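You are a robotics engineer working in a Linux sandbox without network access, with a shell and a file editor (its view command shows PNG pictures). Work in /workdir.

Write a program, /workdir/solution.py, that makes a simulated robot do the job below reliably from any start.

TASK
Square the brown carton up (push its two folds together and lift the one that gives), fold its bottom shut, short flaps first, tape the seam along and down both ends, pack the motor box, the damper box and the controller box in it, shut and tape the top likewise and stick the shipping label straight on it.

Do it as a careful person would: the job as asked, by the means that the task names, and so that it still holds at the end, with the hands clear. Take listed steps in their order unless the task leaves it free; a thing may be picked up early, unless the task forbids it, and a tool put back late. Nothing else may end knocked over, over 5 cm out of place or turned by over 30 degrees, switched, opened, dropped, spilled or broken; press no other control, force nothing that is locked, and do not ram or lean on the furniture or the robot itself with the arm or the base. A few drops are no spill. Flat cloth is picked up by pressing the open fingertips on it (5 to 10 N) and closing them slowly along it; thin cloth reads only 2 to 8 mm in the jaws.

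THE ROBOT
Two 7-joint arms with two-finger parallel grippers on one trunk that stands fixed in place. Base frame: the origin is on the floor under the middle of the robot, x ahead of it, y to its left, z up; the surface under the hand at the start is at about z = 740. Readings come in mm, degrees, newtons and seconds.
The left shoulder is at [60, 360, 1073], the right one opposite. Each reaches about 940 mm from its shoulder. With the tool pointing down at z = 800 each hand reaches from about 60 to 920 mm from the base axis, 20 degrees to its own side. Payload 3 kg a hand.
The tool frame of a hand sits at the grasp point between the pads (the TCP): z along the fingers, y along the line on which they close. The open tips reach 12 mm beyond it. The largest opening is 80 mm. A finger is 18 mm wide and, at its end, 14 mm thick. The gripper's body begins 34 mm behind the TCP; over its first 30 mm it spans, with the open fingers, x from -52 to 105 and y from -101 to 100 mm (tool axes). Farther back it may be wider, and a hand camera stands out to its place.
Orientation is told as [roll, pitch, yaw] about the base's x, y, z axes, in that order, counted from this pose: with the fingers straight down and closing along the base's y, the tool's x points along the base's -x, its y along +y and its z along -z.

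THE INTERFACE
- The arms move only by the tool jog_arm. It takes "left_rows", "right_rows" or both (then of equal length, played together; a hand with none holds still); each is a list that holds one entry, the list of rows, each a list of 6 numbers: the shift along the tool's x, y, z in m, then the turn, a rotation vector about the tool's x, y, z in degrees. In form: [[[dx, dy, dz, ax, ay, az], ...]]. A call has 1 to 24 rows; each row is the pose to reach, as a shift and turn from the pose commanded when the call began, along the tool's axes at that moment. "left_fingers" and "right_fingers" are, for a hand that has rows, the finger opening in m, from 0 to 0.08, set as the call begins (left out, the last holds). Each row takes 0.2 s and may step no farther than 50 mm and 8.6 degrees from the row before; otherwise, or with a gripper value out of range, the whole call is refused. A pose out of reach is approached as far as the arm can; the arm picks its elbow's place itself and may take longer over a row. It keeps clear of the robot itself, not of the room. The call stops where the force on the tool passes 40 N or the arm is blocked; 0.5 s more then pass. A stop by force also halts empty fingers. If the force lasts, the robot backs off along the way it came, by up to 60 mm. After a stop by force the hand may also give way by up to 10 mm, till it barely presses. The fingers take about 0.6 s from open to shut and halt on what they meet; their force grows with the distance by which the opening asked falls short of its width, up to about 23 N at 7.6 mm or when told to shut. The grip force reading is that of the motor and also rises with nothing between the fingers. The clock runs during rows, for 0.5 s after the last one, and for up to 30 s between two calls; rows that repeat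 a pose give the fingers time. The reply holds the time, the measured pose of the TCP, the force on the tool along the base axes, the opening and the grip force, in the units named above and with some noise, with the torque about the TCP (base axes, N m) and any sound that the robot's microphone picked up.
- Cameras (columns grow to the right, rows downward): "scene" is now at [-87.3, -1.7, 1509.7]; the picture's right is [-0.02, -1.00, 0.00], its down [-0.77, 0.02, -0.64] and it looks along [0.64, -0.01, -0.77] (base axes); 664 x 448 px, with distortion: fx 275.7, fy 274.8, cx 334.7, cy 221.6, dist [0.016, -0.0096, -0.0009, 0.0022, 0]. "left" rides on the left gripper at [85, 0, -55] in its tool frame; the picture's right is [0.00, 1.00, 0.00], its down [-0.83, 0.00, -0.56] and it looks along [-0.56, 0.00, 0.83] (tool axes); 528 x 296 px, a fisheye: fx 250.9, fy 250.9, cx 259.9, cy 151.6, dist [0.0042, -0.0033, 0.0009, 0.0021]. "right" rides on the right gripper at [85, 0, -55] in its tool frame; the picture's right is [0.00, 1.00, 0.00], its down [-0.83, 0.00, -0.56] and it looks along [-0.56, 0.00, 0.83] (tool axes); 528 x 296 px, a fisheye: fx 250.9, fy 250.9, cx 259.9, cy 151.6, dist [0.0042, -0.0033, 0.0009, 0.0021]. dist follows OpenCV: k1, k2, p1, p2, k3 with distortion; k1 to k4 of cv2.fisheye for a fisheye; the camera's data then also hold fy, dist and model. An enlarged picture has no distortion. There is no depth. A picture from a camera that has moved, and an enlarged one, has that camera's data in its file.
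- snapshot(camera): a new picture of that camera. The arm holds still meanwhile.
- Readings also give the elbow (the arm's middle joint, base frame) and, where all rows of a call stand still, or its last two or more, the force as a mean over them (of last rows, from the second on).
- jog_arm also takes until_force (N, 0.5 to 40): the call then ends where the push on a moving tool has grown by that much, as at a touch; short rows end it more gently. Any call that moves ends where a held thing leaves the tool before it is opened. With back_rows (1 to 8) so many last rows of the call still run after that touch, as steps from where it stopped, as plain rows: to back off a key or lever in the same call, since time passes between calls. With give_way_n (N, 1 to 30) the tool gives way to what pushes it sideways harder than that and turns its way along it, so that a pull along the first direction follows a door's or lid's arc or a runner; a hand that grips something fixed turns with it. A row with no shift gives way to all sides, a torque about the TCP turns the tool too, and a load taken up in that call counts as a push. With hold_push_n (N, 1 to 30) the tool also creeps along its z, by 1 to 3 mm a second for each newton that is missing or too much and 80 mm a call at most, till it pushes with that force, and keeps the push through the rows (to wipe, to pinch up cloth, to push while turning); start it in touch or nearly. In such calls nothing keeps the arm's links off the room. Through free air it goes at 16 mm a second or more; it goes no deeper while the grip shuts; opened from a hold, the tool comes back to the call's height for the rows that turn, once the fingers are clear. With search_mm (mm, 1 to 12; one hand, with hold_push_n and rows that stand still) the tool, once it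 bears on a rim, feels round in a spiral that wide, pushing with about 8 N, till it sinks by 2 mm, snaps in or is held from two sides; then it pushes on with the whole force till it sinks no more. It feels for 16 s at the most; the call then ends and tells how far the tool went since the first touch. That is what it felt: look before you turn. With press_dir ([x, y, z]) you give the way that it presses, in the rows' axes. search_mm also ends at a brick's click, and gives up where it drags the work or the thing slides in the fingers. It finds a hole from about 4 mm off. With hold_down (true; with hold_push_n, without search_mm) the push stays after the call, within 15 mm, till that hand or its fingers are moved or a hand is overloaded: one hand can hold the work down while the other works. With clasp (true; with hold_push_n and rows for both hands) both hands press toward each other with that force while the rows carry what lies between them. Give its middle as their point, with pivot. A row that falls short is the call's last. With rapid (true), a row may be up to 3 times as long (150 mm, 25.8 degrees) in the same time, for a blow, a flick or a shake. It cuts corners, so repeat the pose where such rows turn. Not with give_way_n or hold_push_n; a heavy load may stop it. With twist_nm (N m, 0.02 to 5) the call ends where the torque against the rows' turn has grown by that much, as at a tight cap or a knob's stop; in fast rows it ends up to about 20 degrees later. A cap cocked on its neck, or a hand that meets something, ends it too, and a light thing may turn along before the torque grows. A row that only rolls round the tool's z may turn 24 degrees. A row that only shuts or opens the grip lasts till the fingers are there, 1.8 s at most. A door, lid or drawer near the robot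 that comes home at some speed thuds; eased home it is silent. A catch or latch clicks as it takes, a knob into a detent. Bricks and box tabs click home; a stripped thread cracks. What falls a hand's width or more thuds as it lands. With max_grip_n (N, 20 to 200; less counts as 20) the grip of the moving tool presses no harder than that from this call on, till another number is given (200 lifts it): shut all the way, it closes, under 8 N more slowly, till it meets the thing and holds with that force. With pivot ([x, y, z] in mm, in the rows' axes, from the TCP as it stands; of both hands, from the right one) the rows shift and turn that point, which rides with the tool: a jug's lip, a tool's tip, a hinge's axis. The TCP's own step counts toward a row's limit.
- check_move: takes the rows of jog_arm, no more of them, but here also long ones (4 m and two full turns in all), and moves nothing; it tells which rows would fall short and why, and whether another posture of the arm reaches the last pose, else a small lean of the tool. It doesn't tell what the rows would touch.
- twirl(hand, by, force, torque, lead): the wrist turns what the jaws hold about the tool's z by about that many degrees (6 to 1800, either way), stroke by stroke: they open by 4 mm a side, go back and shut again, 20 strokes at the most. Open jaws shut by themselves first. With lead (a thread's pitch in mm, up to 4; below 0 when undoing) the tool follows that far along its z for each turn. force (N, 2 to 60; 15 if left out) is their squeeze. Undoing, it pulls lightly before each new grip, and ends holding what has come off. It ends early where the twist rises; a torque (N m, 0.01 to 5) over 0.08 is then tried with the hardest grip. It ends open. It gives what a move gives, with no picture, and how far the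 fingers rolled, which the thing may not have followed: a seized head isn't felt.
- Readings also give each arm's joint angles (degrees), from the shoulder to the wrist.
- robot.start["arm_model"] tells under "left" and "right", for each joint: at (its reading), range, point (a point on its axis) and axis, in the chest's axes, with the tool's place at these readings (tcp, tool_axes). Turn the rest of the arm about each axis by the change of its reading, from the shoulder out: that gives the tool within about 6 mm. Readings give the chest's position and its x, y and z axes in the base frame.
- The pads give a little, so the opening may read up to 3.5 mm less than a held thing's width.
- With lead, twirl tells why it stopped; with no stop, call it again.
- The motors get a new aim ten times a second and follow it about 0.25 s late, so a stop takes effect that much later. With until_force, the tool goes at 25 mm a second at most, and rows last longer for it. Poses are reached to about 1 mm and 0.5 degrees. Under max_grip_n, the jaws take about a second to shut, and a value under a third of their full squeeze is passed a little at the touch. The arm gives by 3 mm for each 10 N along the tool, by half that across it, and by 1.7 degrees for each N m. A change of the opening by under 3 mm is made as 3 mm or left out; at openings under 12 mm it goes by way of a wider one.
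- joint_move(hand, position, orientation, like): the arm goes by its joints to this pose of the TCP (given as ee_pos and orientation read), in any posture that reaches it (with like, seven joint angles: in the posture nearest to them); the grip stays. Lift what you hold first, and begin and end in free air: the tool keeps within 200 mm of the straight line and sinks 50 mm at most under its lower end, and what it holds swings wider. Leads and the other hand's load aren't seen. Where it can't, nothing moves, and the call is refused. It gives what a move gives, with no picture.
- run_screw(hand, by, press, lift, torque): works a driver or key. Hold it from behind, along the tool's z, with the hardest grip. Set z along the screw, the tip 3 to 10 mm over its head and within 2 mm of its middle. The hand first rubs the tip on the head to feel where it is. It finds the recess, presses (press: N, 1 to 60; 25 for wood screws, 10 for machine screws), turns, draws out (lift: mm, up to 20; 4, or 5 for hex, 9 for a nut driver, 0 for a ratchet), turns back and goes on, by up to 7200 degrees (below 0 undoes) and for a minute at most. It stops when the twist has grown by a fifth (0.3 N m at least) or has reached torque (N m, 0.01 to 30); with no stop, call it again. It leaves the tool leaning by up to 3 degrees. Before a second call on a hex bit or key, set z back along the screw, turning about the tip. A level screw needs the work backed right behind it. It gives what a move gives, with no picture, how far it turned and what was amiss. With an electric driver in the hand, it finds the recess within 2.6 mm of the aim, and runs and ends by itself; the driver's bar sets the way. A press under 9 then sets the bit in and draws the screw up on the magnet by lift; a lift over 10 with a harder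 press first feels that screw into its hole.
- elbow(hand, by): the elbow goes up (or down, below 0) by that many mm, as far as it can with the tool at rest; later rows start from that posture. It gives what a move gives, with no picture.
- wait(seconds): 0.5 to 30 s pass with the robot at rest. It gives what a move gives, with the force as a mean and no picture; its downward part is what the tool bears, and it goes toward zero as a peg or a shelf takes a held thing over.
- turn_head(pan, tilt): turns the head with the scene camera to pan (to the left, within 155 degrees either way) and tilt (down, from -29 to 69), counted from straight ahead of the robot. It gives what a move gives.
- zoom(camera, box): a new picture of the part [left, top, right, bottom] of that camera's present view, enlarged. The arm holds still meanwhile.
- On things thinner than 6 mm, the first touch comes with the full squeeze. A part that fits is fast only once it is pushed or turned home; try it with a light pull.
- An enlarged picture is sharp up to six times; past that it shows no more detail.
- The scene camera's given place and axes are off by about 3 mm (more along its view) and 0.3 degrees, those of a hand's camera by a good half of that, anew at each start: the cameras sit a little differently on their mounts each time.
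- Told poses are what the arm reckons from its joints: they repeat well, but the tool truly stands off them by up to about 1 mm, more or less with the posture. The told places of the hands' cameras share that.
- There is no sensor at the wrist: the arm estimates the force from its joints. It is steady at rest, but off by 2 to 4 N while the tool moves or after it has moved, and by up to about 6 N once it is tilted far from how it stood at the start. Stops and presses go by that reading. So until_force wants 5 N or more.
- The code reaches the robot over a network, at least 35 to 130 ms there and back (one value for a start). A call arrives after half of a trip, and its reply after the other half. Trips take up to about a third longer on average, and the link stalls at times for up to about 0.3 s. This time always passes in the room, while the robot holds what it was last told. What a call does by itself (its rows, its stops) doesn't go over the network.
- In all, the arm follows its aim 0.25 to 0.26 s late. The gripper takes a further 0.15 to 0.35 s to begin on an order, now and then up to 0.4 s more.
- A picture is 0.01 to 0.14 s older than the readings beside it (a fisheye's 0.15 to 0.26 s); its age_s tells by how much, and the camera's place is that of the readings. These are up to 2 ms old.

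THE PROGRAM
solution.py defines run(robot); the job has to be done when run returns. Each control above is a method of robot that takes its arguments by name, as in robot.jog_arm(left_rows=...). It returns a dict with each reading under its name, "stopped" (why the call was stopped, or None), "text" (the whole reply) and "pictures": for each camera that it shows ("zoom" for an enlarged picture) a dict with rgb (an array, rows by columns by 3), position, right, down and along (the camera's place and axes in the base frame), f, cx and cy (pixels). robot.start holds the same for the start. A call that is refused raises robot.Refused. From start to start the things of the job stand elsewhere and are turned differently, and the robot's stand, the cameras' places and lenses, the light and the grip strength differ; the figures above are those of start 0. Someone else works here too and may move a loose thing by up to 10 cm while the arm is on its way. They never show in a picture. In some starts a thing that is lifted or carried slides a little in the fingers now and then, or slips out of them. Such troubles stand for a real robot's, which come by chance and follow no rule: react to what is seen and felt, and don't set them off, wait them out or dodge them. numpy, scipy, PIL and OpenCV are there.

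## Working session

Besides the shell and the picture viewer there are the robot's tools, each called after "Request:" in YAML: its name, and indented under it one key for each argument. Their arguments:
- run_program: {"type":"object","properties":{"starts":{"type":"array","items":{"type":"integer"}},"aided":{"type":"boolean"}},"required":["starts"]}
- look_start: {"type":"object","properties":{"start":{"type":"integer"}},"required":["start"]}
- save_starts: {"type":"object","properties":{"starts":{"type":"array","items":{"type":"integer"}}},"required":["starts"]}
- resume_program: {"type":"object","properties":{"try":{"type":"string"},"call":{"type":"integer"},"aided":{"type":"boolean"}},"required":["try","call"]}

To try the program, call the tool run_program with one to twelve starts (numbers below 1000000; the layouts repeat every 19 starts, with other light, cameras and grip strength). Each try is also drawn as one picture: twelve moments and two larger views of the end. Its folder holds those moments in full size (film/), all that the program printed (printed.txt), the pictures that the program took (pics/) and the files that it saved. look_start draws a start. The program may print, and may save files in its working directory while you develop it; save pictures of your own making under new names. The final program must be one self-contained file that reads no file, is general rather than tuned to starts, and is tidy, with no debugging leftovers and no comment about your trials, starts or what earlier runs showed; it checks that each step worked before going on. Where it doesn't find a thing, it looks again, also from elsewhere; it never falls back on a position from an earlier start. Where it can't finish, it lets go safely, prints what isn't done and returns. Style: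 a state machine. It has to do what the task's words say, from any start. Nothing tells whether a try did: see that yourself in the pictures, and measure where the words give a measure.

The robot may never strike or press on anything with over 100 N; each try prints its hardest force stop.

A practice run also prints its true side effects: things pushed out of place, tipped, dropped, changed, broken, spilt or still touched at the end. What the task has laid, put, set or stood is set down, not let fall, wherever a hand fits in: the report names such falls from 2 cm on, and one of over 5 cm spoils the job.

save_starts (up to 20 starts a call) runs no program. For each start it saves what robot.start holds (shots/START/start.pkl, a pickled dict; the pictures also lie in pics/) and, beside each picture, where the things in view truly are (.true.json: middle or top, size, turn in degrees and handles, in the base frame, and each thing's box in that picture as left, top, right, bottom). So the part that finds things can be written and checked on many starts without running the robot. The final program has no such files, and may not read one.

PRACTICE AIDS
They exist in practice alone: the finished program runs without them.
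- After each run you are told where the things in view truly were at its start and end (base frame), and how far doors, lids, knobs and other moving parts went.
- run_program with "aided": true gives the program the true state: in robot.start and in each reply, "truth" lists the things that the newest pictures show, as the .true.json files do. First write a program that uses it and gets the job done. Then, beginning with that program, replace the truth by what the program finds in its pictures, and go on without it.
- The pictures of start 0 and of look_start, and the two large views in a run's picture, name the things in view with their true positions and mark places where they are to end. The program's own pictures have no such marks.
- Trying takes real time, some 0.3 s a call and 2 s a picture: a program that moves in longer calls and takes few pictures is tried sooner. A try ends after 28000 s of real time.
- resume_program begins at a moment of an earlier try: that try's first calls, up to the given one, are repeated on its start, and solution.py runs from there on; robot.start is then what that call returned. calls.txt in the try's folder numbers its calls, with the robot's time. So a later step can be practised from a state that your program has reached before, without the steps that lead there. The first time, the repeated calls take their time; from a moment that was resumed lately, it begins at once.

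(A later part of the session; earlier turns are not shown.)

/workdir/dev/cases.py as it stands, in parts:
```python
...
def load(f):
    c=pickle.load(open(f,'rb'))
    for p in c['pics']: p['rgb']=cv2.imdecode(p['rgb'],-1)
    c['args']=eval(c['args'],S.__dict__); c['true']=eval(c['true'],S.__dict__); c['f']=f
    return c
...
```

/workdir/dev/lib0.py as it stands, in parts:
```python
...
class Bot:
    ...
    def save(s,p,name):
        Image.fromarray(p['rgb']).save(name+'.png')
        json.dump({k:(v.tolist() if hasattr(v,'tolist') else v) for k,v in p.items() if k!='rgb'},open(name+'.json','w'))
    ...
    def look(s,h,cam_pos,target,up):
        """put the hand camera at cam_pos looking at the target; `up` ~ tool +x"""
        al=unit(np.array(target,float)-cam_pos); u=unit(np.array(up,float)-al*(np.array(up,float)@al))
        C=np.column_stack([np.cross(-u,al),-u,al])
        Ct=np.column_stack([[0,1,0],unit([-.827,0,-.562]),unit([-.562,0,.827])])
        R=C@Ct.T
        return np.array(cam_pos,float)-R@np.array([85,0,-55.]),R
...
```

Request:
run_program:
  starts: [95,97,100,104,106,110,111,112,113,98]

```text
start 95: the program ran to its end; ended at 1051 s after 443 calls; force stops 1, the hardest at 40 N; side effects: none; picture: runs/098_start95/film.png
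truly, at the start (base frame, mm): brown carton middle [576.0, -64.0, 742.0], turned -103.0 degrees; motor box middle [430.0, 62.0, 765.0], turned 165.0 degrees; brown carton inside top [532.0, -54.0, 818.0], turned -103.0 degrees; damper box middle [417.0, 157.0, 757.0], turned -59.0 degrees; controller box middle [529.0, 243.0, 755.0], turned 60.0 degrees; shipping label middle [680.0, 153.0, 815.0], turned -53.0 degrees; landing cloth middle [495.0, 389.0, 760.0], its own corners [[521.0, 489.0, 741.0], [556.0, 410.0, 756.0], [526.0, 338.0, 782.0], [378.0, 426.0, 741.0]], 23% lying open; brown carton back top flap middle [630.0, -230.0, 751.0], turned to 0.0 degrees (shut 90.0, open 0.0); brown carton back wall middle [543.0, -210.0, 751.0], turned to 178.0 degrees (shut 90.0, open 0.0); label feeder middle [701.0, 168.0, 777.0], turned -53.0 degrees; carton leaflet middle [846.0, -156.0, 873.0], turned -85.0 degrees; brown carton front top flap middle [663.0, -83.0, 742.0], turned to 0.0 degrees (shut 90.0, open 0.0); brown carton left top flap middle [666.0, -48.0, 748.0], turned to 0.0 degrees (shut 90.0, open 0.0); brown carton left wall middle [584.0, -30.0, 748.0], turned to 2.0 degrees (shut 90.0, open 0.0); brown carton back bottom flap middle [456.0, -190.0, 751.0], turned to 0.0 degrees (shut 90.0, open 0.0); brown carton front bottom flap middle [489.0, -44.0, 742.0], turned to 0.0 degrees (shut 90.0, open 0.0)
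truly, at the end (base frame, mm): brown carton middle [588.0, -183.0, 792.0], turned -145.0 degrees; motor box middle [519.0, -83.0, 768.0], turned 125.0 degrees; brown carton inside top [544.0, -119.0, 748.0], turned -145.0 degrees; damper box middle [556.0, -136.0, 761.0], turned -145.0 degrees; controller box middle [528.0, -97.0, 808.0], turned 124.0 degrees; shipping label middle [522.0, -92.0, 845.0], turned 124.0 degrees; spare motor middle [445.0, 630.0, 763.0], turned -90.0 degrees; lens filter tin middle [445.0, 725.0, 761.0], turned -90.0 degrees; red tape gun middle [559.0, -461.0, 769.0], turned 14.0 degrees; wind meter middle [550.0, 678.0, 760.0], turned -90.0 degrees; spare battery middle [445.0, 820.0, 762.0], turned -90.0 degrees; spare battery middle [550.0, 773.0, 762.0], turned -90.0 degrees; landing cloth middle [495.0, 389.0, 760.0], its own corners [[521.0, 489.0, 741.0], [556.0, 410.0, 756.0], [526.0, 338.0, 782.0], [378.0, 426.0, 741.0]], 23% lying open; brown carton right top flap middle [480.0, -162.0, 837.0], turned to 93.0 degrees (shut 90.0, open 0.0)
truly, parts that move: brown carton back top flap turns from 90 (shut) to 0 (open) degrees: 0 at the start, -80.4 to 90.4 on the way, 90.3 at the end; brown carton back wall turns from 90 (shut) to 0 (open) degrees: 178 at the start, 45 to 178 on the way, 92.5 at the end; brown carton front top flap turns from 90 (shut) to 0 (open) degrees: 0 at the start, -80.1 to 90.4 on the way, 90.2 at the end; brown carton left top flap turns from 90 (shut) to 0 (open) degrees: 0 at the start, 0 to 158.5 on the way, 92.8 at the end; brown carton left wall turns from 90 (shut) to 0 (open) degrees: 2 at the start, 2 to 135 on the way, 87.5 at the end; brown carton back bottom flap turns from 90 (shut) to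 0 (open) degrees: 0 at the start, -2.3 to 90.3 on the way, 90 at the end; brown carton front bottom flap turns from 90 (shut) to 0 (open) degrees: 0 at the start, 0 to 90.3 on the way, 90 at the end; brown carton left bottom flap turns from 90 (shut) to 0 (open) degrees: 0 at the start, 0 to 166.3 on the way, 94.3 at the end
rub_label: stopped in row 14 (left hand): the force on the tool passed its limit at 40 N (the readings are from after the stop); the commanded pose is now the measured one
All done.

start 97: the program ran to its end; ended at 964 s after 414 calls; force stops 0; side effects: none; picture: runs/098_start97/film.png
truly, at the start (base frame, mm): brown carton middle [423.0, -188.0, 742.0], turned -91.0 degrees; motor box middle [383.0, -15.0, 765.0], turned -86.0 degrees; brown carton inside top [379.0, -188.0, 818.0], turned -91.0 degrees; damper box middle [543.0, -23.0, 757.0], turned 125.0 degrees; controller box middle [412.0, 149.0, 755.0], turned 49.0 degrees; shipping label middle [595.0, 102.0, 815.0], turned -96.0 degrees; label feeder middle [621.0, 100.0, 777.0], turned -96.0 degrees; brown carton back top flap middle [509.0, -340.0, 751.0], turned to 0.0 degrees (shut 90.0, open 0.0); brown carton front top flap middle [512.0, -190.0, 742.0], turned to 0.0 degrees (shut 90.0, open 0.0); brown carton back wall middle [421.0, -338.0, 751.0], turned to 178.0 degrees (shut 90.0, open 0.0); brown carton left top flap middle [509.0, -155.0, 748.0], turned to 0.0 degrees (shut 90.0, open 0.0); carton leaflet middle [839.0, -234.0, 873.0], turned -94.0 degrees; landing cloth middle [445.0, 289.0, 760.0], its own corners [[471.0, 389.0, 741.0], [506.0, 310.0, 756.0], [476.0, 238.0, 782.0], [328.0, 326.0, 741.0]], 23% lying open; brown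 carton left wall middle [424.0, -153.0, 748.0], turned to 2.0 degrees (shut 90.0, open 0.0); red tape gun middle [518.0, -567.0, 769.0], turned 5.0 degrees; brown carton back bottom flap middle [332.0, -337.0, 751.0], turned to 0.0 degrees (shut 90.0, open 0.0)
truly, at the end (base frame, mm): brown carton middle [593.0, -286.0, 792.0], turned -150.0 degrees; motor box middle [528.0, -181.0, 768.0], turned 120.0 degrees; brown carton inside top [554.0, -220.0, 748.0], turned -150.0 degrees; damper box middle [562.0, -239.0, 761.0], turned 30.0 degrees; controller box middle [538.0, -197.0, 808.0], turned 120.0 degrees; shipping label middle [530.0, -191.0, 845.0], turned 120.0 degrees; lens filter tin middle [395.0, 625.0, 761.0], turned -90.0 degrees; spare motor middle [395.0, 530.0, 763.0], turned -90.0 degrees; red tape gun middle [523.0, -564.0, 769.0], turned 3.0 degrees; brown carton right top flap middle [487.0, -257.0, 837.0], turned to 92.6 degrees (shut 90.0, open 0.0); wind meter middle [500.0, 578.0, 760.0], turned -90.0 degrees; spare battery middle [395.0, 720.0, 762.0], turned -90.0 degrees; spare battery middle [500.0, 673.0, 762.0], turned -90.0 degrees; brown carton right wall middle [454.0, -278.0, 792.0], turned to 87.5 degrees (shut 90.0, open 0.0); brown carton front top flap middle [573.0, -253.0, 843.0], turned to 90.2 degrees (shut 90.0, open 0.0); brown carton back top flap middle [529.0, -190.0, 843.0], turned to 90.3 degrees (shut 90.0, open 0.0)
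truly, parts that move: brown carton back top flap turns from 90 (shut) to 0 (open) degrees: 0 at the start, -79.8 to 90.4 on the way, 90.3 at the end; brown carton front top flap turns from 90 (shut) to 0 (open) degrees: 0 at the start, -80.1 to 90.4 on the way, 90.2 at the end; brown carton back wall turns from 90 (shut) to 0 (open) degrees: 178 at the start, 45 to 178 on the way, 92.5 at the end; brown carton left top flap turns from 90 (shut) to 0 (open) degrees: 0 at the start, 0 to 158.2 on the way, 92.5 at the end; brown carton left wall turns from 90 (shut) to 0 (open) degrees: 2 at the start, 2 to 135 on the way, 87.5 at the end; brown carton back bottom flap turns from 90 (shut) to 0 (open) degrees: 0 at the start, -2.2 to 90.3 on the way, 90 at the end; brown carton left bottom flap turns from 90 (shut) to 0 (open) degrees: 0 at the start, 0 to 159 on the way, 90 at the end; brown carton front bottom flap turns from 90 (shut) to 0 (open) degrees: 0 at the start, 0 to 90.4 on the way, 90 at the end
All done.

start 100: the program ran to its end; ended at 1005 s after 434 calls; force stops 0; side effects: none; picture: runs/098_start100/film.png
truly, at the start (base frame, mm): brown carton middle [605.0, -264.0, 742.0], turned -85.0 degrees; motor box middle [489.0, -48.0, 765.0], turned 121.0 degrees; brown carton inside top [561.0, -268.0, 818.0], turned -85.0 degrees; damper box middle [478.0, 47.0, 757.0], turned 40.0 degrees; controller box middle [584.0, 98.0, 755.0], turned 84.0 degrees; shipping label middle [697.0, -33.0, 815.0], turned -106.0 degrees; brown carton front bottom flap middle [517.0, -272.0, 742.0], turned to 0.0 degrees (shut 90.0, open 0.0); brown carton back bottom flap middle [529.0, -421.0, 751.0], turned to 0.0 degrees (shut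 90.0, open 0.0); brown carton left bottom flap middle [518.0, -236.0, 748.0], turned to 0.0 degrees (shut 90.0, open 0.0); landing cloth middle [545.0, 239.0, 760.0], its own corners [[571.0, 339.0, 741.0], [606.0, 259.0, 756.0], [576.0, 188.0, 782.0], [428.0, 275.0, 741.0]], 23% lying open; brown carton back wall middle [618.0, -414.0, 751.0], turned to 178.0 degrees (shut 90.0, open 0.0); brown carton left wall middle [602.0, -229.0, 748.0], turned to 2.0 degrees (shut 90.0, open 0.0); label feeder middle [723.0, -41.0, 777.0], turned -106.0 degrees; brown carton left top flap middle [687.0, -222.0, 748.0], turned to 0.0 degrees (shut 90.0, open 0.0); brown carton front top flap middle [694.0, -257.0, 742.0], turned to 0.0 degrees (shut 90.0, open 0.0); brown carton back top flap middle [706.0, -407.0, 751.0], turned to 0.0 degrees (shut 90.0, open 0.0)
truly, at the end (base frame, mm): brown carton middle [570.0, -286.0, 792.0], turned -151.0 degrees; motor box middle [508.0, -181.0, 768.0], turned 29.0 degrees; brown carton inside top [532.0, -219.0, 748.0], turned -151.0 degrees; damper box middle [540.0, -239.0, 761.0], turned 29.0 degrees; controller box middle [515.0, -196.0, 808.0], turned 120.0 degrees; shipping label middle [512.0, -190.0, 845.0], turned 120.0 degrees; lens filter tin middle [495.0, 575.0, 761.0], turned -90.0 degrees; brown carton right top flap middle [465.0, -256.0, 837.0], turned to 92.8 degrees (shut 90.0, open 0.0); spare battery middle [495.0, 670.0, 762.0], turned -90.0 degrees; brown carton front top flap middle [551.0, -253.0, 843.0], turned to 90.2 degrees (shut 90.0, open 0.0); spare motor middle [495.0, 480.0, 763.0], turned -90.0 degrees; brown carton right wall middle [432.0, -276.0, 792.0], turned to 87.5 degrees (shut 90.0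, open 0.0); spare battery middle [600.0, 623.0, 762.0], turned -90.0 degrees; wind meter middle [600.0, 528.0, 760.0], turned -90.0 degrees; brown carton back top flap middle [508.0, -189.0, 843.0], turned to 90.3 degrees (shut 90.0, open 0.0); red tape gun middle [607.0, -652.0, 769.0], turned 14.0 degrees
truly, parts that move: brown carton front bottom flap turns from 90 (shut) to 0 (open) degrees: 0 at the start, 0 to 90.4 on the way, 90 at the end; brown carton back bottom flap turns from 90 (shut) to 0 (open) degrees: 0 at the start, -1.9 to 90.3 on the way, 90 at the end; brown carton left bottom flap turns from 90 (shut) to 0 (open) degrees: 0 at the start, 0 to 160.8 on the way, 91 at the end; brown carton back wall turns from 90 (shut) to 0 (open) degrees: 178 at the start, 45 to 178 on the way, 92.5 at the end; brown carton left wall turns from 90 (shut) to 0 (open) degrees: 2 at the start, 2 to 135 on the way, 87.5 at the end; brown carton left top flap turns from 90 (shut) to 0 (open) degrees: 0 at the start, 0 to 158 on the way, 92.5 at the end; brown carton front top flap turns from 90 (shut) to 0 (open) degrees: 0 at the start, -80.7 to 90.4 on the way, 90.2 at the end; brown carton back top flap turns from 90 (shut) to 0 (open) degrees: 0 at the start, -80.1 to 90.4 on the way, 90.3 at the end
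All done.

start 104: the program ran to its end; ended at 1121 s after 467 calls; force stops 0; side effects: none; picture: runs/098_start104/film.png
truly, at the start (base frame, mm): brown carton middle [638.0, -94.0, 742.0], turned -77.0 degrees; motor box middle [510.0, 64.0, 765.0], turned 148.0 degrees; brown carton inside top [594.0, -104.0, 818.0], turned -77.0 degrees; damper box middle [456.0, 223.0, 757.0], turned -165.0 degrees; controller box middle [604.0, 165.0, 755.0], turned 85.0 degrees; shipping label middle [713.0, 153.0, 815.0], turned -97.0 degrees; landing cloth middle [545.0, 389.0, 760.0], its own corners [[571.0, 489.0, 741.0], [606.0, 409.0, 756.0], [576.0, 338.0, 782.0], [428.0, 425.0, 741.0]], 23% lying open; brown carton back bottom flap middle [585.0, -260.0, 751.0], turned to 0.0 degrees (shut 90.0, open 0.0); brown carton front bottom flap middle [551.0, -114.0, 742.0], turned to 0.0 degrees (shut 90.0, open 0.0); brown carton left bottom flap middle [547.0, -79.0, 748.0], turned to 0.0 degrees (shut 90.0, open 0.0); brown carton back wall middle [671.0, -240.0, 751.0], turned to 178.0 degrees (shut 90.0, open 0.0); brown carton left wall middle [630.0, -60.0, 748.0], turned to 2.0 degrees (shut 90.0, open 0.0); red tape gun middle [596.0, -459.0, 769.0], turned 31.0 degrees; label feeder middle [738.0, 150.0, 777.0], turned -97.0 degrees; brown carton back top flap middle [758.0, -220.0, 751.0], turned to 0.0 degrees (shut 90.0, open 0.0); brown carton front top flap middle [724.0, -74.0, 742.0], turned to 0.0 degrees (shut 90.0, open 0.0)
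truly, at the end (base frame, mm): brown carton middle [597.0, -163.0, 792.0], turned -145.0 degrees; motor box middle [525.0, -62.0, 768.0], turned 125.0 degrees; brown carton inside top [554.0, -99.0, 748.0], turned -145.0 degrees; damper box middle [564.0, -117.0, 761.0], turned -145.0 degrees; controller box middle [536.0, -76.0, 808.0], turned -56.0 degrees; shipping label middle [530.0, -70.0, 845.0], turned 125.0 degrees; spare motor middle [495.0, 630.0, 763.0], turned -90.0 degrees; lens filter tin middle [495.0, 725.0, 761.0], turned -90.0 degrees; red tape gun middle [600.0, -461.0, 769.0], turned 30.0 degrees; wind meter middle [600.0, 678.0, 760.0], turned -90.0 degrees; spare battery middle [495.0, 820.0, 762.0], turned -90.0 degrees; landing cloth middle [545.0, 389.0, 760.0], its own corners [[571.0, 489.0, 741.0], [606.0, 409.0, 756.0], [576.0, 338.0, 782.0], [428.0, 425.0, 741.0]], 23% lying open; spare battery middle [600.0, 773.0, 762.0], turned -90.0 degrees
truly, parts that move: brown carton back bottom flap turns from 90 (shut) to 0 (open) degrees: 0 at the start, -2.3 to 90.4 on the way, 90 at the end; brown carton front bottom flap turns from 90 (shut) to 0 (open) degrees: 0 at the start, 0 to 90.4 on the way, 90 at the end; brown carton left bottom flap turns from 90 (shut) to 0 (open) degrees: 0 at the start, 0 to 160.8 on the way, 91.3 at the end; brown carton back wall turns from 90 (shut) to 0 (open) degrees: 178 at the start, 45 to 178 on the way, 92.5 at the end; brown carton left wall turns from 90 (shut) to 0 (open) degrees: 2 at the start, 2 to 135 on the way, 87.5 at the end; brown carton back top flap turns from 90 (shut) to 0 (open) degrees: 0 at the start, -80.5 to 90.4 on the way, 90.4 at the end; brown carton front top flap turns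 from 90 (shut) to 0 (open) degrees: 0 at the start, -79.6 to 90.4 on the way, 90.2 at the end; brown carton left top flap turns from 90 (shut) to 0 (open) degrees: 0 at the start, 0 to 158.3 on the way, 92.3 at the end
clear_table: the motor box is not in the hand
All done.

start 106: the program ran to its end; ended at 927 s after 417 calls; force stops 0; side effects: none; picture: runs/098_start106/film.png
truly, at the start (base frame, mm): brown carton middle [595.0, -273.0, 742.0], turned -94.0 degrees; motor box middle [498.0, 40.0, 765.0], turned 14.0 degrees; brown carton inside top [550.0, -269.0, 818.0], turned -94.0 degrees; damper box middle [607.0, 142.0, 757.0], turned -35.0 degrees; controller box middle [580.0, -63.0, 755.0], turned 157.0 degrees; shipping label middle [733.0, 71.0, 815.0], turned -83.0 degrees; brown carton left bottom flap middle [513.0, -231.0, 748.0], turned to 0.0 degrees (shut 90.0, open 0.0); brown carton front bottom flap middle [506.0, -266.0, 742.0], turned to 0.0 degrees (shut 90.0, open 0.0); brown carton left wall middle [597.0, -238.0, 748.0], turned to 2.0 degrees (shut 90.0, open 0.0); brown carton back bottom flap middle [495.0, -415.0, 751.0], turned to 0.0 degrees (shut 90.0, open 0.0); brown carton back wall middle [583.0, -422.0, 751.0], turned to 178.0 degrees (shut 90.0, open 0.0); brown carton left top flap middle [682.0, -244.0, 748.0], turned to 0.0 degrees (shut 90.0, open 0.0); brown carton front top flap middle [683.0, -279.0, 742.0], turned to 0.0 degrees (shut 90.0, open 0.0); landing cloth middle [595.0, 289.0, 760.0], its own corners [[621.0, 389.0, 741.0], [656.0, 309.0, 756.0], [626.0, 238.0, 782.0], [478.0, 325.0, 741.0]], 23% lying open; label feeder middle [759.0, 74.0, 777.0], turned -83.0 degrees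; brown carton back top flap middle [672.0, -429.0, 751.0], turned to 0.0 degrees (shut 90.0, open 0.0)
truly, at the end (base frame, mm): brown carton middle [614.0, -330.0, 792.0], turned -155.0 degrees; motor box middle [560.0, -224.0, 768.0], turned -64.0 degrees; brown carton inside top [581.0, -261.0, 748.0], turned -155.0 degrees; damper box middle [589.0, -285.0, 761.0], turned -155.0 degrees; controller box middle [570.0, -243.0, 808.0], turned -65.0 degrees; shipping label middle [562.0, -236.0, 845.0], turned 115.0 degrees; brown carton right top flap middle [511.0, -291.0, 837.0], turned to 92.8 degrees (shut 90.0, open 0.0); brown carton right wall middle [477.0, -309.0, 792.0], turned to 87.5 degrees (shut 90.0, open 0.0); brown carton front top flap middle [598.0, -296.0, 843.0], turned to 90.3 degrees (shut 90.0, open 0.0); lens filter tin middle [545.0, 625.0, 761.0], turned -90.0 degrees; spare motor middle [545.0, 530.0, 763.0], turned -90.0 degrees; spare battery middle [545.0, 720.0, 762.0], turned -90.0 degrees; brown carton back top flap middle [559.0, -228.0, 843.0], turned to 90.3 degrees (shut 90.0, open 0.0); brown carton left top flap middle [646.0, -232.0, 837.0], turned to 92.6 degrees (shut 90.0, open 0.0); wind meter middle [650.0, 578.0, 760.0], turned -90.0 degrees; spare battery middle [650.0, 673.0, 762.0], turned -90.0 degrees
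truly, parts that move: brown carton left bottom flap turns from 90 (shut) to 0 (open) degrees: 0 at the start, 0 to 161.9 on the way, 91.7 at the end; brown carton front bottom flap turns from 90 (shut) to 0 (open) degrees: 0 at the start, 0 to 90.4 on the way, 90 at the end; brown carton left wall turns from 90 (shut) to 0 (open) degrees: 2 at the start, 2 to 135 on the way, 87.5 at the end; brown carton back bottom flap turns from 90 (shut) to 0 (open) degrees: 0 at the start, -2.1 to 90.3 on the way, 90 at the end; brown carton back wall turns from 90 (shut) to 0 (open) degrees: 178 at the start, 45 to 178 on the way, 92.5 at the end; brown carton left top flap turns from 90 (shut) to 0 (open) degrees: 0 at the start, 0 to 158.1 on the way, 92.6 at the end; brown carton front top flap turns from 90 (shut) to 0 (open) degrees: 0 at the start, -80.6 to 90.4 on the way, 90.3 at the end; brown carton back top flap turns from 90 (shut) to 0 (open) degrees: 0 at the start, -79.7 to 90.4 on the way, 90.3 at the end
survey: the left arm finds no way there
All done.

start 110: the program ran to its end; ended at 962 s after 426 calls; force stops 0; side effects: none; picture: runs/098_start110/film.png
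truly, at the start (base frame, mm): brown carton middle [723.0, -158.0, 742.0], turned -93.0 degrees; motor box middle [499.0, -25.0, 765.0], turned -103.0 degrees; brown carton inside top [678.0, -156.0, 818.0], turned -93.0 degrees; damper box middle [505.0, 151.0, 757.0], turned 55.0 degrees; controller box middle [609.0, 59.0, 755.0], turned -88.0 degrees; shipping label middle [767.0, 56.0, 815.0], turned -85.0 degrees; landing cloth middle [595.0, 289.0, 760.0], its own corners [[621.0, 389.0, 741.0], [656.0, 309.0, 756.0], [626.0, 238.0, 782.0], [478.0, 325.0, 741.0]], 23% lying open; brown carton back bottom flap middle [627.0, -304.0, 751.0], turned to 0.0 degrees (shut 90.0, open 0.0); brown carton back wall middle [716.0, -308.0, 751.0], turned to 178.0 degrees (shut 90.0, open 0.0); brown carton front bottom flap middle [634.0, -154.0, 742.0], turned to 0.0 degrees (shut 90.0, open 0.0); label feeder middle [793.0, 58.0, 777.0], turned -85.0 degrees; brown carton left bottom flap middle [639.0, -119.0, 748.0], turned to 0.0 degrees (shut 90.0, open 0.0); spare motor middle [545.0, 530.0, 763.0], turned -90.0 degrees; red tape gun middle [659.0, -573.0, 769.0], turned 11.0 degrees; brown carton back top flap middle [805.0, -312.0, 751.0], turned to 0.0 degrees (shut 90.0, open 0.0); brown carton left wall middle [724.0, -123.0, 748.0], turned to 2.0 degrees (shut 90.0, open 0.0)
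truly, at the end (base frame, mm): brown carton middle [620.0, -286.0, 792.0], turned -150.0 degrees; motor box middle [559.0, -184.0, 768.0], turned -151.0 degrees; brown carton inside top [582.0, -219.0, 748.0], turned -150.0 degrees; damper box middle [592.0, -242.0, 761.0], turned -150.0 degrees; controller box middle [568.0, -199.0, 808.0], turned 119.0 degrees; shipping label middle [562.0, -194.0, 845.0], turned 120.0 degrees; brown carton right top flap middle [515.0, -256.0, 837.0], turned to 92.9 degrees (shut 90.0, open 0.0); lens filter tin middle [545.0, 625.0, 761.0], turned -90.0 degrees; spare motor middle [545.0, 530.0, 763.0], turned -90.0 degrees; brown carton right wall middle [482.0, -276.0, 792.0], turned to 87.5 degrees (shut 90.0, open 0.0); spare battery middle [545.0, 720.0, 762.0], turned -90.0 degrees; brown carton front top flap middle [601.0, -253.0, 843.0], turned to 90.3 degrees (shut 90.0, open 0.0); brown carton back top flap middle [558.0, -189.0, 843.0], turned to 90.3 degrees (shut 90.0, open 0.0); red tape gun middle [661.0, -578.0, 769.0], turned 10.0 degrees; wind meter middle [650.0, 578.0, 760.0], turned -90.0 degrees; spare battery middle [650.0, 673.0, 762.0], turned -90.0 degrees
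truly, parts that move: brown carton back bottom flap turns from 90 (shut) to 0 (open) degrees: 0 at the start, -2.1 to 90.3 on the way, 90 at the end; brown carton back wall turns from 90 (shut) to 0 (open) degrees: 178 at the start, 45 to 178 on the way, 92.5 at the end; brown carton front bottom flap turns from 90 (shut) to 0 (open) degrees: 0 at the start, 0 to 90.3 on the way, 90 at the end; brown carton left bottom flap turns from 90 (shut) to 0 (open) degrees: 0 at the start, 0 to 163.7 on the way, 93 at the end; brown carton back top flap turns from 90 (shut) to 0 (open) degrees: 0 at the start, -80 to 90.4 on the way, 90.3 at the end; brown carton left wall turns from 90 (shut) to 0 (open) degrees: 2 at the start, 2 to 135 on the way, 87.5 at the end; brown carton right bottom flap turns from 90 (shut) to 0 (open) degrees: -0 at the start, -0 to 153.1 on the way, 89.8 at the end; brown carton left top flap turns from 90 (shut) to 0 (open) degrees: 0 at the start, 0 to 158.7 on the way, 93 at the end
All done.

start 111: the program ran to its end; ended at 1022 s after 436 calls; force stops 0; side effects: none; picture: runs/098_start111/film.png
truly, at the start (base frame, mm): brown carton middle [524.0, -113.0, 742.0], turned -83.0 degrees; motor box middle [469.0, 102.0, 765.0], turned -123.0 degrees; brown carton inside top [480.0, -119.0, 818.0], turned -83.0 degrees; damper box middle [526.0, 216.0, 757.0], turned 89.0 degrees; controller box middle [573.0, 78.0, 755.0], turned -50.0 degrees; shipping label middle [703.0, 40.0, 815.0], turned -99.0 degrees; brown carton back wall middle [543.0, -262.0, 751.0], turned to 178.0 degrees (shut 90.0, open 0.0); brown carton back top flap middle [631.0, -251.0, 751.0], turned to 0.0 degrees (shut 90.0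, open 0.0); landing cloth middle [545.0, 339.0, 760.0], its own corners [[571.0, 439.0, 741.0], [606.0, 359.0, 756.0], [576.0, 288.0, 782.0], [428.0, 375.0, 741.0]], 23% lying open; brown carton front top flap middle [612.0, -102.0, 742.0], turned to 0.0 degrees (shut 90.0, open 0.0); brown carton left wall middle [520.0, -78.0, 748.0], turned to 2.0 degrees (shut 90.0, open 0.0); brown carton back bottom flap middle [455.0, -273.0, 751.0], turned to 0.0 degrees (shut 90.0, open 0.0); brown carton left top flap middle [604.0, -68.0, 748.0], turned to 0.0 degrees (shut 90.0, open 0.0); brown carton front bottom flap middle [436.0, -125.0, 742.0], turned to 0.0 degrees (shut 90.0, open 0.0); label feeder middle [729.0, 36.0, 777.0], turned -99.0 degrees; brown carton left bottom flap middle [435.0, -89.0, 748.0], turned to 0.0 degrees (shut 90.0, open 0.0)
truly, at the end (base frame, mm): brown carton middle [578.0, -243.0, 792.0], turned -145.0 degrees; motor box middle [508.0, -146.0, 768.0], turned 124.0 degrees; brown carton inside top [534.0, -180.0, 748.0], turned -145.0 degrees; damper box middle [545.0, -201.0, 761.0], turned -145.0 degrees; controller box middle [518.0, -161.0, 808.0], turned -56.0 degrees; shipping label middle [513.0, -156.0, 845.0], turned 124.0 degrees; spare motor middle [495.0, 580.0, 763.0], turned -90.0 degrees; lens filter tin middle [495.0, 675.0, 761.0], turned -90.0 degrees; red tape gun middle [587.0, -527.0, 769.0], turned 20.0 degrees; brown carton right top flap middle [470.0, -222.0, 838.0], turned to 91.2 degrees (shut 90.0, open 0.0); spare battery middle [495.0, 770.0, 762.0], turned -90.0 degrees; brown carton right wall middle [440.0, -245.0, 792.0], turned to 87.5 degrees (shut 90.0, open 0.0); wind meter middle [600.0,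 628.0, 760.0], turned -90.0 degrees; brown carton front top flap middle [556.0, -211.0, 843.0], turned to 90.3 degrees (shut 90.0, open 0.0); spare battery middle [600.0, 723.0, 762.0], turned -90.0 degrees
truly, parts that move: brown carton back wall turns from 90 (shut) to 0 (open) degrees: 178 at the start, 45 to 178 on the way, 92.5 at the end; brown carton back top flap turns from 90 (shut) to 0 (open) degrees: 0 at the start, -79.6 to 90.4 on the way, 90.3 at the end; brown carton front top flap turns from 90 (shut) to 0 (open) degrees: 0 at the start, -81.2 to 90.4 on the way, 90.3 at the end; brown carton left wall turns from 90 (shut) to 0 (open) degrees: 2 at the start, 2 to 135 on the way, 87.5 at the end; brown carton back bottom flap turns from 90 (shut) to 0 (open) degrees: 0 at the start, -2.2 to 90.4 on the way, 90 at the end; brown carton left top flap turns from 90 (shut) to 0 (open) degrees: 0 at the start, 0 to 160.9 on the way, 94.4 at the end; brown carton front bottom flap turns from 90 (shut) to 0 (open) degrees: 0 at the start, 0 to 90.3 on the way, 90 at the end; brown carton left bottom flap turns from 90 (shut) to 0 (open) degrees: 0 at the start, 0 to 152.7 on the way, 89.7 at the end
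All done.

start 112: the program ran to its end; ended at 1046 s after 450 calls; force stops 0; side effects: none; picture: runs/098_start112/film.png
truly, at the start (base frame, mm): brown carton middle [465.0, -240.0, 742.0], turned -90.0 degrees; motor box middle [637.0, -131.0, 765.0], turned -54.0 degrees; brown carton inside top [420.0, -240.0, 818.0], turned -90.0 degrees; damper box middle [384.0, 66.0, 757.0], turned -169.0 degrees; controller box middle [460.0, -72.0, 755.0], turned 76.0 degrees; shipping label middle [590.0, 5.0, 815.0], turned -90.0 degrees; brown carton back bottom flap middle [376.0, -390.0, 751.0], turned to 0.0 degrees (shut 90.0, open 0.0); brown carton back wall middle [465.0, -390.0, 751.0], turned to 178.0 degrees (shut 90.0, open 0.0); brown carton back top flap middle [554.0, -390.0, 751.0], turned to 0.0 degrees (shut 90.0, open 0.0); label feeder middle [616.0, 5.0, 777.0], turned -90.0 degrees; brown carton front bottom flap middle [376.0, -240.0, 742.0], turned to 0.0 degrees (shut 90.0, open 0.0); brown carton left bottom flap middle [380.0, -205.0, 748.0], turned to 0.0 degrees (shut 90.0, open 0.0); brown carton left wall middle [465.0, -205.0, 748.0], turned to 2.0 degrees (shut 90.0, open 0.0); brown carton front top flap middle [554.0, -240.0, 742.0], turned to 0.0 degrees (shut 90.0, open 0.0); brown carton left top flap middle [550.0, -205.0, 748.0], turned to 0.0 degrees (shut 90.0, open 0.0); red tape gun middle [499.0, -628.0, 769.0], turned 5.0 degrees
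truly, at the end (base frame, mm): brown carton middle [571.0, -348.0, 792.0], turned -151.0 degrees; motor box middle [511.0, -247.0, 768.0], turned -61.0 degrees; brown carton inside top [534.0, -281.0, 748.0], turned -151.0 degrees; damper box middle [544.0, -304.0, 761.0], turned 29.0 degrees; controller box middle [520.0, -261.0, 808.0], turned -61.0 degrees; shipping label middle [514.0, -254.0, 845.0], turned 120.0 degrees; brown carton right top flap middle [466.0, -317.0, 837.0], turned to 92.6 degrees (shut 90.0, open 0.0); brown carton front top flap middle [553.0, -315.0, 843.0], turned to 90.3 degrees (shut 90.0, open 0.0); lens filter tin middle [395.0, 575.0, 761.0], turned -90.0 degrees; spare battery middle [395.0, 670.0, 762.0], turned -90.0 degrees; brown carton right wall middle [434.0, -337.0, 792.0], turned to 87.5 degrees (shut 90.0, open 0.0); spare battery middle [500.0, 623.0, 762.0], turned -90.0 degrees; spare motor middle [395.0, 480.0, 763.0], turned -90.0 degrees; brown carton back top flap middle [510.0, -250.0, 843.0], turned to 90.3 degrees (shut 90.0, open 0.0); wind meter middle [500.0, 528.0, 760.0], turned -90.0 degrees; red tape gun middle [505.0, -632.0, 769.0], turned 3.0 degrees
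truly, parts that move: brown carton back bottom flap turns from 90 (shut) to 0 (open) degrees: 0 at the start, -2.2 to 90.4 on the way, 90 at the end; brown carton back wall turns from 90 (shut) to 0 (open) degrees: 178 at the start, 45 to 178 on the way, 92.5 at the end; brown carton back top flap turns from 90 (shut) to 0 (open) degrees: 0 at the start, -79 to 90.4 on the way, 90.3 at the end; brown carton front bottom flap turns from 90 (shut) to 0 (open) degrees: 0 at the start, 0 to 90.4 on the way, 90 at the end; brown carton left bottom flap turns from 90 (shut) to 0 (open) degrees: 0 at the start, 0 to 155.6 on the way, 89.7 at the end; brown carton left wall turns from 90 (shut) to 0 (open) degrees: 2 at the start, 2 to 135 on the way, 87.5 at the end; brown carton front top flap turns from 90 (shut) to 0 (open) degrees: 0 at the start, -81.4 to 90.4 on the way, 90.3 at the end; brown carton left top flap turns from 90 (shut) to 0 (open) degrees: 0 at the start, 0 to 159.2 on the way, 93.2 at the end
All done.

start 113: the program ran to its end; ended at 1130 s after 469 calls; force stops 0; side effects: none; picture: runs/098_start113/film.png
truly, at the start (base frame, mm): brown carton middle [523.0, -67.0, 742.0], turned -86.0 degrees; motor box middle [333.0, 97.0, 765.0], turned 139.0 degrees; brown carton inside top [479.0, -71.0, 818.0], turned -86.0 degrees; damper box middle [363.0, 200.0, 757.0], turned 145.0 degrees; controller box middle [476.0, 135.0, 755.0], turned -130.0 degrees; shipping label middle [619.0, 131.0, 815.0], turned -54.0 degrees; brown carton back top flap middle [623.0, -210.0, 751.0], turned to 0.0 degrees (shut 90.0, open 0.0); brown carton back wall middle [534.0, -217.0, 751.0], turned to 178.0 degrees (shut 90.0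, open 0.0); carton leaflet middle [792.0, -168.0, 873.0], turned -92.0 degrees; brown carton back bottom flap middle [446.0, -223.0, 751.0], turned to 0.0 degrees (shut 90.0, open 0.0); brown carton front top flap middle [612.0, -61.0, 742.0], turned to 0.0 degrees (shut 90.0, open 0.0); landing cloth middle [445.0, 389.0, 760.0], its own corners [[471.0, 489.0, 741.0], [506.0, 410.0, 756.0], [476.0, 338.0, 782.0], [328.0, 426.0, 741.0]], 23% lying open; red tape gun middle [510.0, -469.0, 769.0], turned 25.0 degrees; brown carton left top flap middle [605.0, -26.0, 748.0], turned to 0.0 degrees (shut 90.0, open 0.0); brown carton left wall middle [520.0, -32.0, 748.0], turned to 2.0 degrees (shut 90.0, open 0.0); brown carton front bottom flap middle [435.0, -74.0, 742.0], turned to 0.0 degrees (shut 90.0, open 0.0)
truly, at the end (base frame, mm): brown carton middle [556.0, -184.0, 792.0], turned -145.0 degrees; motor box middle [490.0, -88.0, 768.0], turned 125.0 degrees; brown carton inside top [513.0, -121.0, 748.0], turned -145.0 degrees; damper box middle [527.0, -144.0, 761.0], turned 35.0 degrees; controller box middle [500.0, -104.0, 808.0], turned 125.0 degrees; shipping label middle [491.0, -94.0, 845.0], turned 125.0 degrees; spare motor middle [395.0, 630.0, 763.0], turned -90.0 degrees; red tape gun middle [522.0, -464.0, 769.0], turned 25.0 degrees; lens filter tin middle [395.0, 725.0, 761.0], turned -90.0 degrees; wind meter middle [500.0, 678.0, 760.0], turned -90.0 degrees; spare battery middle [500.0, 773.0, 762.0], turned -90.0 degrees; spare battery middle [395.0, 820.0, 762.0], turned -90.0 degrees; landing cloth middle [445.0, 389.0, 760.0], its own corners [[471.0, 489.0, 741.0], [506.0, 410.0, 756.0], [476.0, 338.0, 782.0], [328.0, 426.0,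 741.0]], 23% lying open; brown carton right top flap middle [449.0, -163.0, 838.0], turned to 91.1 degrees (shut 90.0, open 0.0)
truly, parts that move: brown carton back top flap turns from 90 (shut) to 0 (open) degrees: 0 at the start, -79.7 to 90.4 on the way, 90.3 at the end; brown carton back wall turns from 90 (shut) to 0 (open) degrees: 178 at the start, 45 to 178 on the way, 92.5 at the end; brown carton back bottom flap turns from 90 (shut) to 0 (open) degrees: 0 at the start, -2.3 to 90.4 on the way, 90 at the end; brown carton front top flap turns from 90 (shut) to 0 (open) degrees: 0 at the start, -80.3 to 90.4 on the way, 90.3 at the end; brown carton left top flap turns from 90 (shut) to 0 (open) degrees: 0 at the start, 0 to 160.9 on the way, 94.5 at the end; brown carton left wall turns from 90 (shut) to 0 (open) degrees: 2 at the start, 2 to 135 on the way, 87.5 at the end; brown carton front bottom flap turns from 90 (shut) to 0 (open) degrees: 0 at the start, 0 to 90.1 on the way, 90 at the end; brown carton left bottom flap turns from 90 (shut) to 0 (open) degrees: 0 at the start, 0 to 157.6 on the way, 89.7 at the end
clear_table: stopped in row 4 (right hand): the force on the tool changed by as much as was asked; the commanded pose now lies on the row's line, as far along as the tool got
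pack: stopped in row 5 (right hand): the held thing left the tool; the commanded pose is now the measured one
All done.

start 98: the program ran to its end; ended at 925 s after 412 calls; force stops 0; side effects: none; picture: runs/098_start98/film.png
truly, at the start (base frame, mm): brown carton middle [587.0, -268.0, 742.0], turned -88.0 degrees; motor box middle [621.0, 96.0, 765.0], turned 26.0 degrees; brown carton inside top [543.0, -269.0, 818.0], turned -88.0 degrees; damper box middle [525.0, 32.0, 757.0], turned 79.0 degrees; controller box middle [577.0, -67.0, 755.0], turned 75.0 degrees; shipping label middle [754.0, 33.0, 815.0], turned -80.0 degrees; brown carton back bottom flap middle [503.0, -420.0, 751.0], turned to 0.0 degrees (shut 90.0, open 0.0); brown carton front bottom flap middle [499.0, -270.0, 742.0], turned to 0.0 degrees (shut 90.0, open 0.0); brown carton back wall middle [592.0, -418.0, 751.0], turned to 178.0 degrees (shut 90.0, open 0.0); brown carton left bottom flap middle [502.0, -235.0, 748.0], turned to 0.0 degrees (shut 90.0, open 0.0); brown carton left wall middle [586.0, -233.0, 748.0], turned to 2.0 degrees (shut 90.0, open 0.0); brown carton back top flap middle [680.0, -415.0, 751.0], turned to 0.0 degrees (shut 90.0, open 0.0); brown carton front top flap middle [676.0, -265.0, 742.0], turned to 0.0 degrees (shut 90.0, open 0.0); brown carton left top flap middle [671.0, -230.0, 748.0], turned to 0.0 degrees (shut 90.0, open 0.0); landing cloth middle [595.0, 239.0, 760.0], its own corners [[621.0, 339.0, 741.0], [656.0, 260.0, 756.0], [626.0, 188.0, 782.0], [478.0, 276.0, 741.0]], 23% lying open; label feeder middle [780.0, 38.0, 777.0], turned -80.0 degrees
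truly, at the end (base frame, mm): brown carton middle [614.0, -329.0, 792.0], turned -155.0 degrees; motor box middle [564.0, -224.0, 768.0], turned -155.0 degrees; brown carton inside top [582.0, -260.0, 748.0], turned -155.0 degrees; damper box middle [593.0, -284.0, 761.0], turned -154.0 degrees; controller box middle [572.0, -240.0, 808.0], turned -65.0 degrees; shipping label middle [566.0, -231.0, 845.0], turned 115.0 degrees; brown carton right top flap middle [512.0, -291.0, 836.0], turned to 94.2 degrees (shut 90.0, open 0.0); brown carton right wall middle [478.0, -308.0, 792.0], turned to 87.5 degrees (shut 90.0, open 0.0); brown carton front top flap middle [598.0, -295.0, 843.0], turned to 90.2 degrees (shut 90.0, open 0.0); lens filter tin middle [545.0, 575.0, 761.0], turned -90.0 degrees; spare battery middle [545.0, 670.0, 762.0], turned -90.0 degrees; brown carton back top flap middle [560.0, -227.0, 843.0], turned to 90.4 degrees (shut 90.0, open 0.0); spare motor middle [545.0, 480.0, 763.0], turned -90.0 degrees; spare battery middle [650.0, 623.0, 762.0], turned -90.0 degrees; brown carton left top flap middle [647.0, -231.0, 838.0], turned to 91.8 degrees (shut 90.0, open 0.0); wind meter middle [650.0, 528.0, 760.0], turned -90.0 degrees
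truly, parts that move: brown carton back bottom flap turns from 90 (shut) to 0 (open) degrees: 0 at the start, -2.1 to 90.4 on the way, 90 at the end; brown carton front bottom flap turns from 90 (shut) to 0 (open) degrees: 0 at the start, 0 to 90.4 on the way, 90 at the end; brown carton back wall turns from 90 (shut) to 0 (open) degrees: 178 at the start, 45 to 178 on the way, 92.5 at the end; brown carton left bottom flap turns from 90 (shut) to 0 (open) degrees: 0 at the start, 0 to 159.9 on the way, 90.4 at the end; brown carton left wall turns from 90 (shut) to 0 (open) degrees: 2 at the start, 2 to 135 on the way, 87.5 at the end; brown carton back top flap turns from 90 (shut) to 0 (open) degrees: 0 at the start, -80.3 to 90.4 on the way, 90.4 at the end; brown carton front top flap turns from 90 (shut) to 0 (open) degrees: 0 at the start, -81 to 90.4 on the way, 90.2 at the end; brown carton left top flap turns from 90 (shut) to 0 (open) degrees: 0 at the start, 0 to 156.8 on the way, 91.8 at the end
All done.
```

View /workdir/runs/098_start95/film.png

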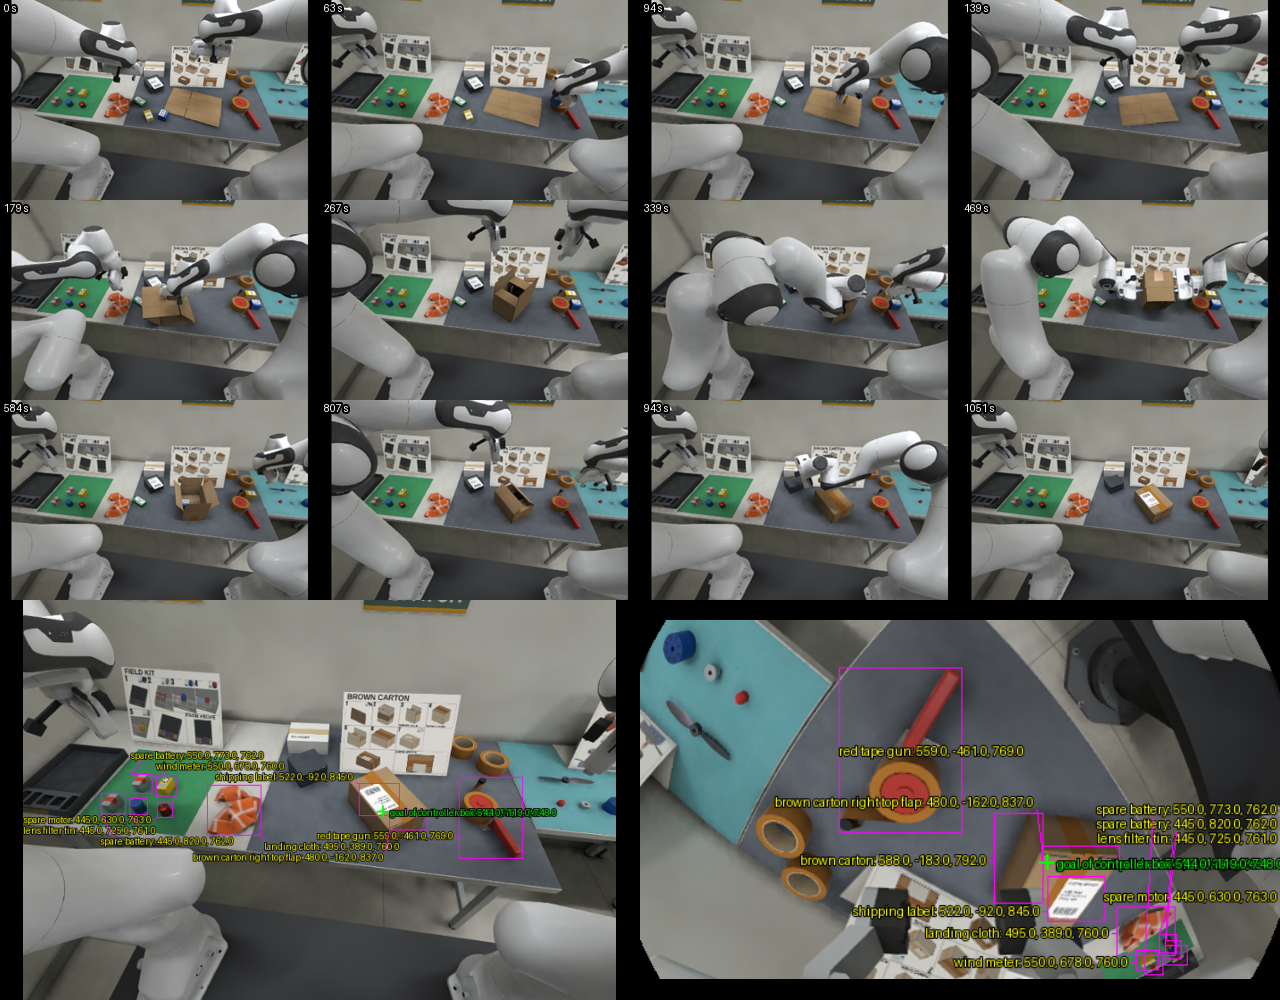

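```bash
cd /workdir && ls runs/098_start95 runs/098_start95/film && ls runs/098_start95/pics | tail -30 && tail -32 runs/098_start95/calls.txt | cut -c1-220; grep "FAIL\|Error" tmp/mc0.txt tmp/mc1.txt | head; grep -c . tmp/mc0.txt tmp/mc1.txt
```

```text
runs/098_start95:
calls.txt
film
film.png
pics
printed.txt
solution.py

runs/098_start95/film:
00_0s.png
01_63s.png
02_94s.png
03_139s.png
04_179s.png
05_267s.png
06_339s.png
07_469s.png
08_584s.png
09_807s.png
10_943s.png
11_1051s.png
384_zoom.json
384_zoom.png
385_zoom.json
385_zoom.png
389_zoom.json
389_zoom.png
431_zoom.json
431_zoom.png
432_zoom.json
432_zoom.png
435_zoom.json
435_zoom.png
437_zoom.json
437_zoom.png
440_zoom.json
440_zoom.png
463_zoom.json
463_zoom.png
464_zoom.json
464_zoom.png
474_zoom.json
474_zoom.png
477_zoom.json
477_zoom.png
478_zoom.json
478_zoom.png
490_zoom.json
490_zoom.png
491_zoom.json
491_zoom.png
411 982.7 s joint_move
412 984.7 s joint_move
413 984.8 s zoom
414 984.8 s zoom
415 986.8 s joint_move
416 990.5 s joint_move
417 991.8 s jog_arm
418 996.8 s jog_arm
419 1000.1 s jog_arm
420 1001.6 s jog_arm
421 1003.2 s jog_arm
422 1007.1 s joint_move
423 1007.2 s zoom
424 1010.5 s joint_move
425 1013.8 s joint_move
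426 1013.9 s zoom
427 1014.0 s zoom
428 1016.1 s joint_move
429 1019.9 s joint_move
430 1021.5 s jog_arm
431 1027.2 s jog_arm
432 1032.5 s jog_arm
433 1033.3 s jog_arm
434 1038.7 s jog_arm
435 1039.4 s jog_arm
436 1041.0 s jog_arm
437 1044.5 s joint_move
438 1045.7 s joint_move
439 1045.8 s zoom
440 1045.8 s zoom
441 1047.6 s joint_move
442 1050.7 s joint_move
tmp/mc0.txt:15 2 cmr cdr ccl SL SQ ST RO Pm Pd !c HEM HEM HEM HEM FAIL pack 35s
tmp/mc0.txt:16 2 cmr ccr SL SQ ST RO !m nm nm HEM FAIL clear_table 33s
tmp/mc0.txt:17 2 !m cdr ccr SL SQ ST RO HEM HEM HEM HEM HEM FAIL pack 36s
tmp/mc1.txt:14 102 cmr !c SL SQ ST RO Pm Pd HEM HEM HEM HEM HEM FAIL pack 49s
tmp/mc0.txt:56
tmp/mc1.txt:56
```

```bash
cd /workdir && cat > dev/proof.py <<'E'
"""python dev/proof.py run -> tmp/proof.png : per start, the tape checks (near, far) of bottom and top and the last look."""
import sys,glob,json,re,os
import numpy as np
from PIL import Image,ImageDraw
dirs=sorted(glob.glob(f'/workdir/runs/{sys.argv[1]}_start*'),key=lambda d:int(d.split('start')[1]))
if len(sys.argv)>2: dirs=[d for d in dirs if d.split('start')[1] in sys.argv[2:]]
S=200
sheet=Image.new('RGB',(S*8,S*len(dirs)))
for r,d in enumerate(dirs):
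    js=sorted(glob.glob(d+'/pics/*_zoom.json'))
    info=[json.load(open(j)) for j in js]
    def scene(i): return abs(i['position'][2]-1510)<60 and i['position'][0]<50
    f=[i.get('f',i.get('fx')) for i in info]
    fo=min(f[k] for k in range(len(js)) if scene(info[k]))
    checks=[k for k in range(len(js)) if scene(info[k]) and f[k]>fo*1.6]
    pick=[]
    for k in ([checks[0],checks[-1]] if checks else []): pick+=[k,k-2,k-1]
    pick+=[len(js)-2,len(js)-1]
    for c,k in enumerate(pick):
        im=Image.open(js[k][:-5]+'.png').convert('RGB'); w,h=im.size
        m=0.12 if c in(1,4,6,7) else 0
        im=im.crop((int(w*m),int(h*m),int(w*(1-m)),int(h*(1-m)))); im.thumbnail((S,S),Image.LANCZOS); sheet.paste(im,(c*S,r*S))
    ImageDraw.Draw(sheet).text((2,r*S+2),d.split('start')[1]+f' ({len(checks)})',fill='yellow')
sheet.save('/workdir/tmp/proof.png')
E
python dev/proof.py 098 95 97 98 100 104 && cp tmp/proof.png tmp/proof1.png && python dev/proof.py 098 106 110 111 112 113
```

```text
(no output)
```

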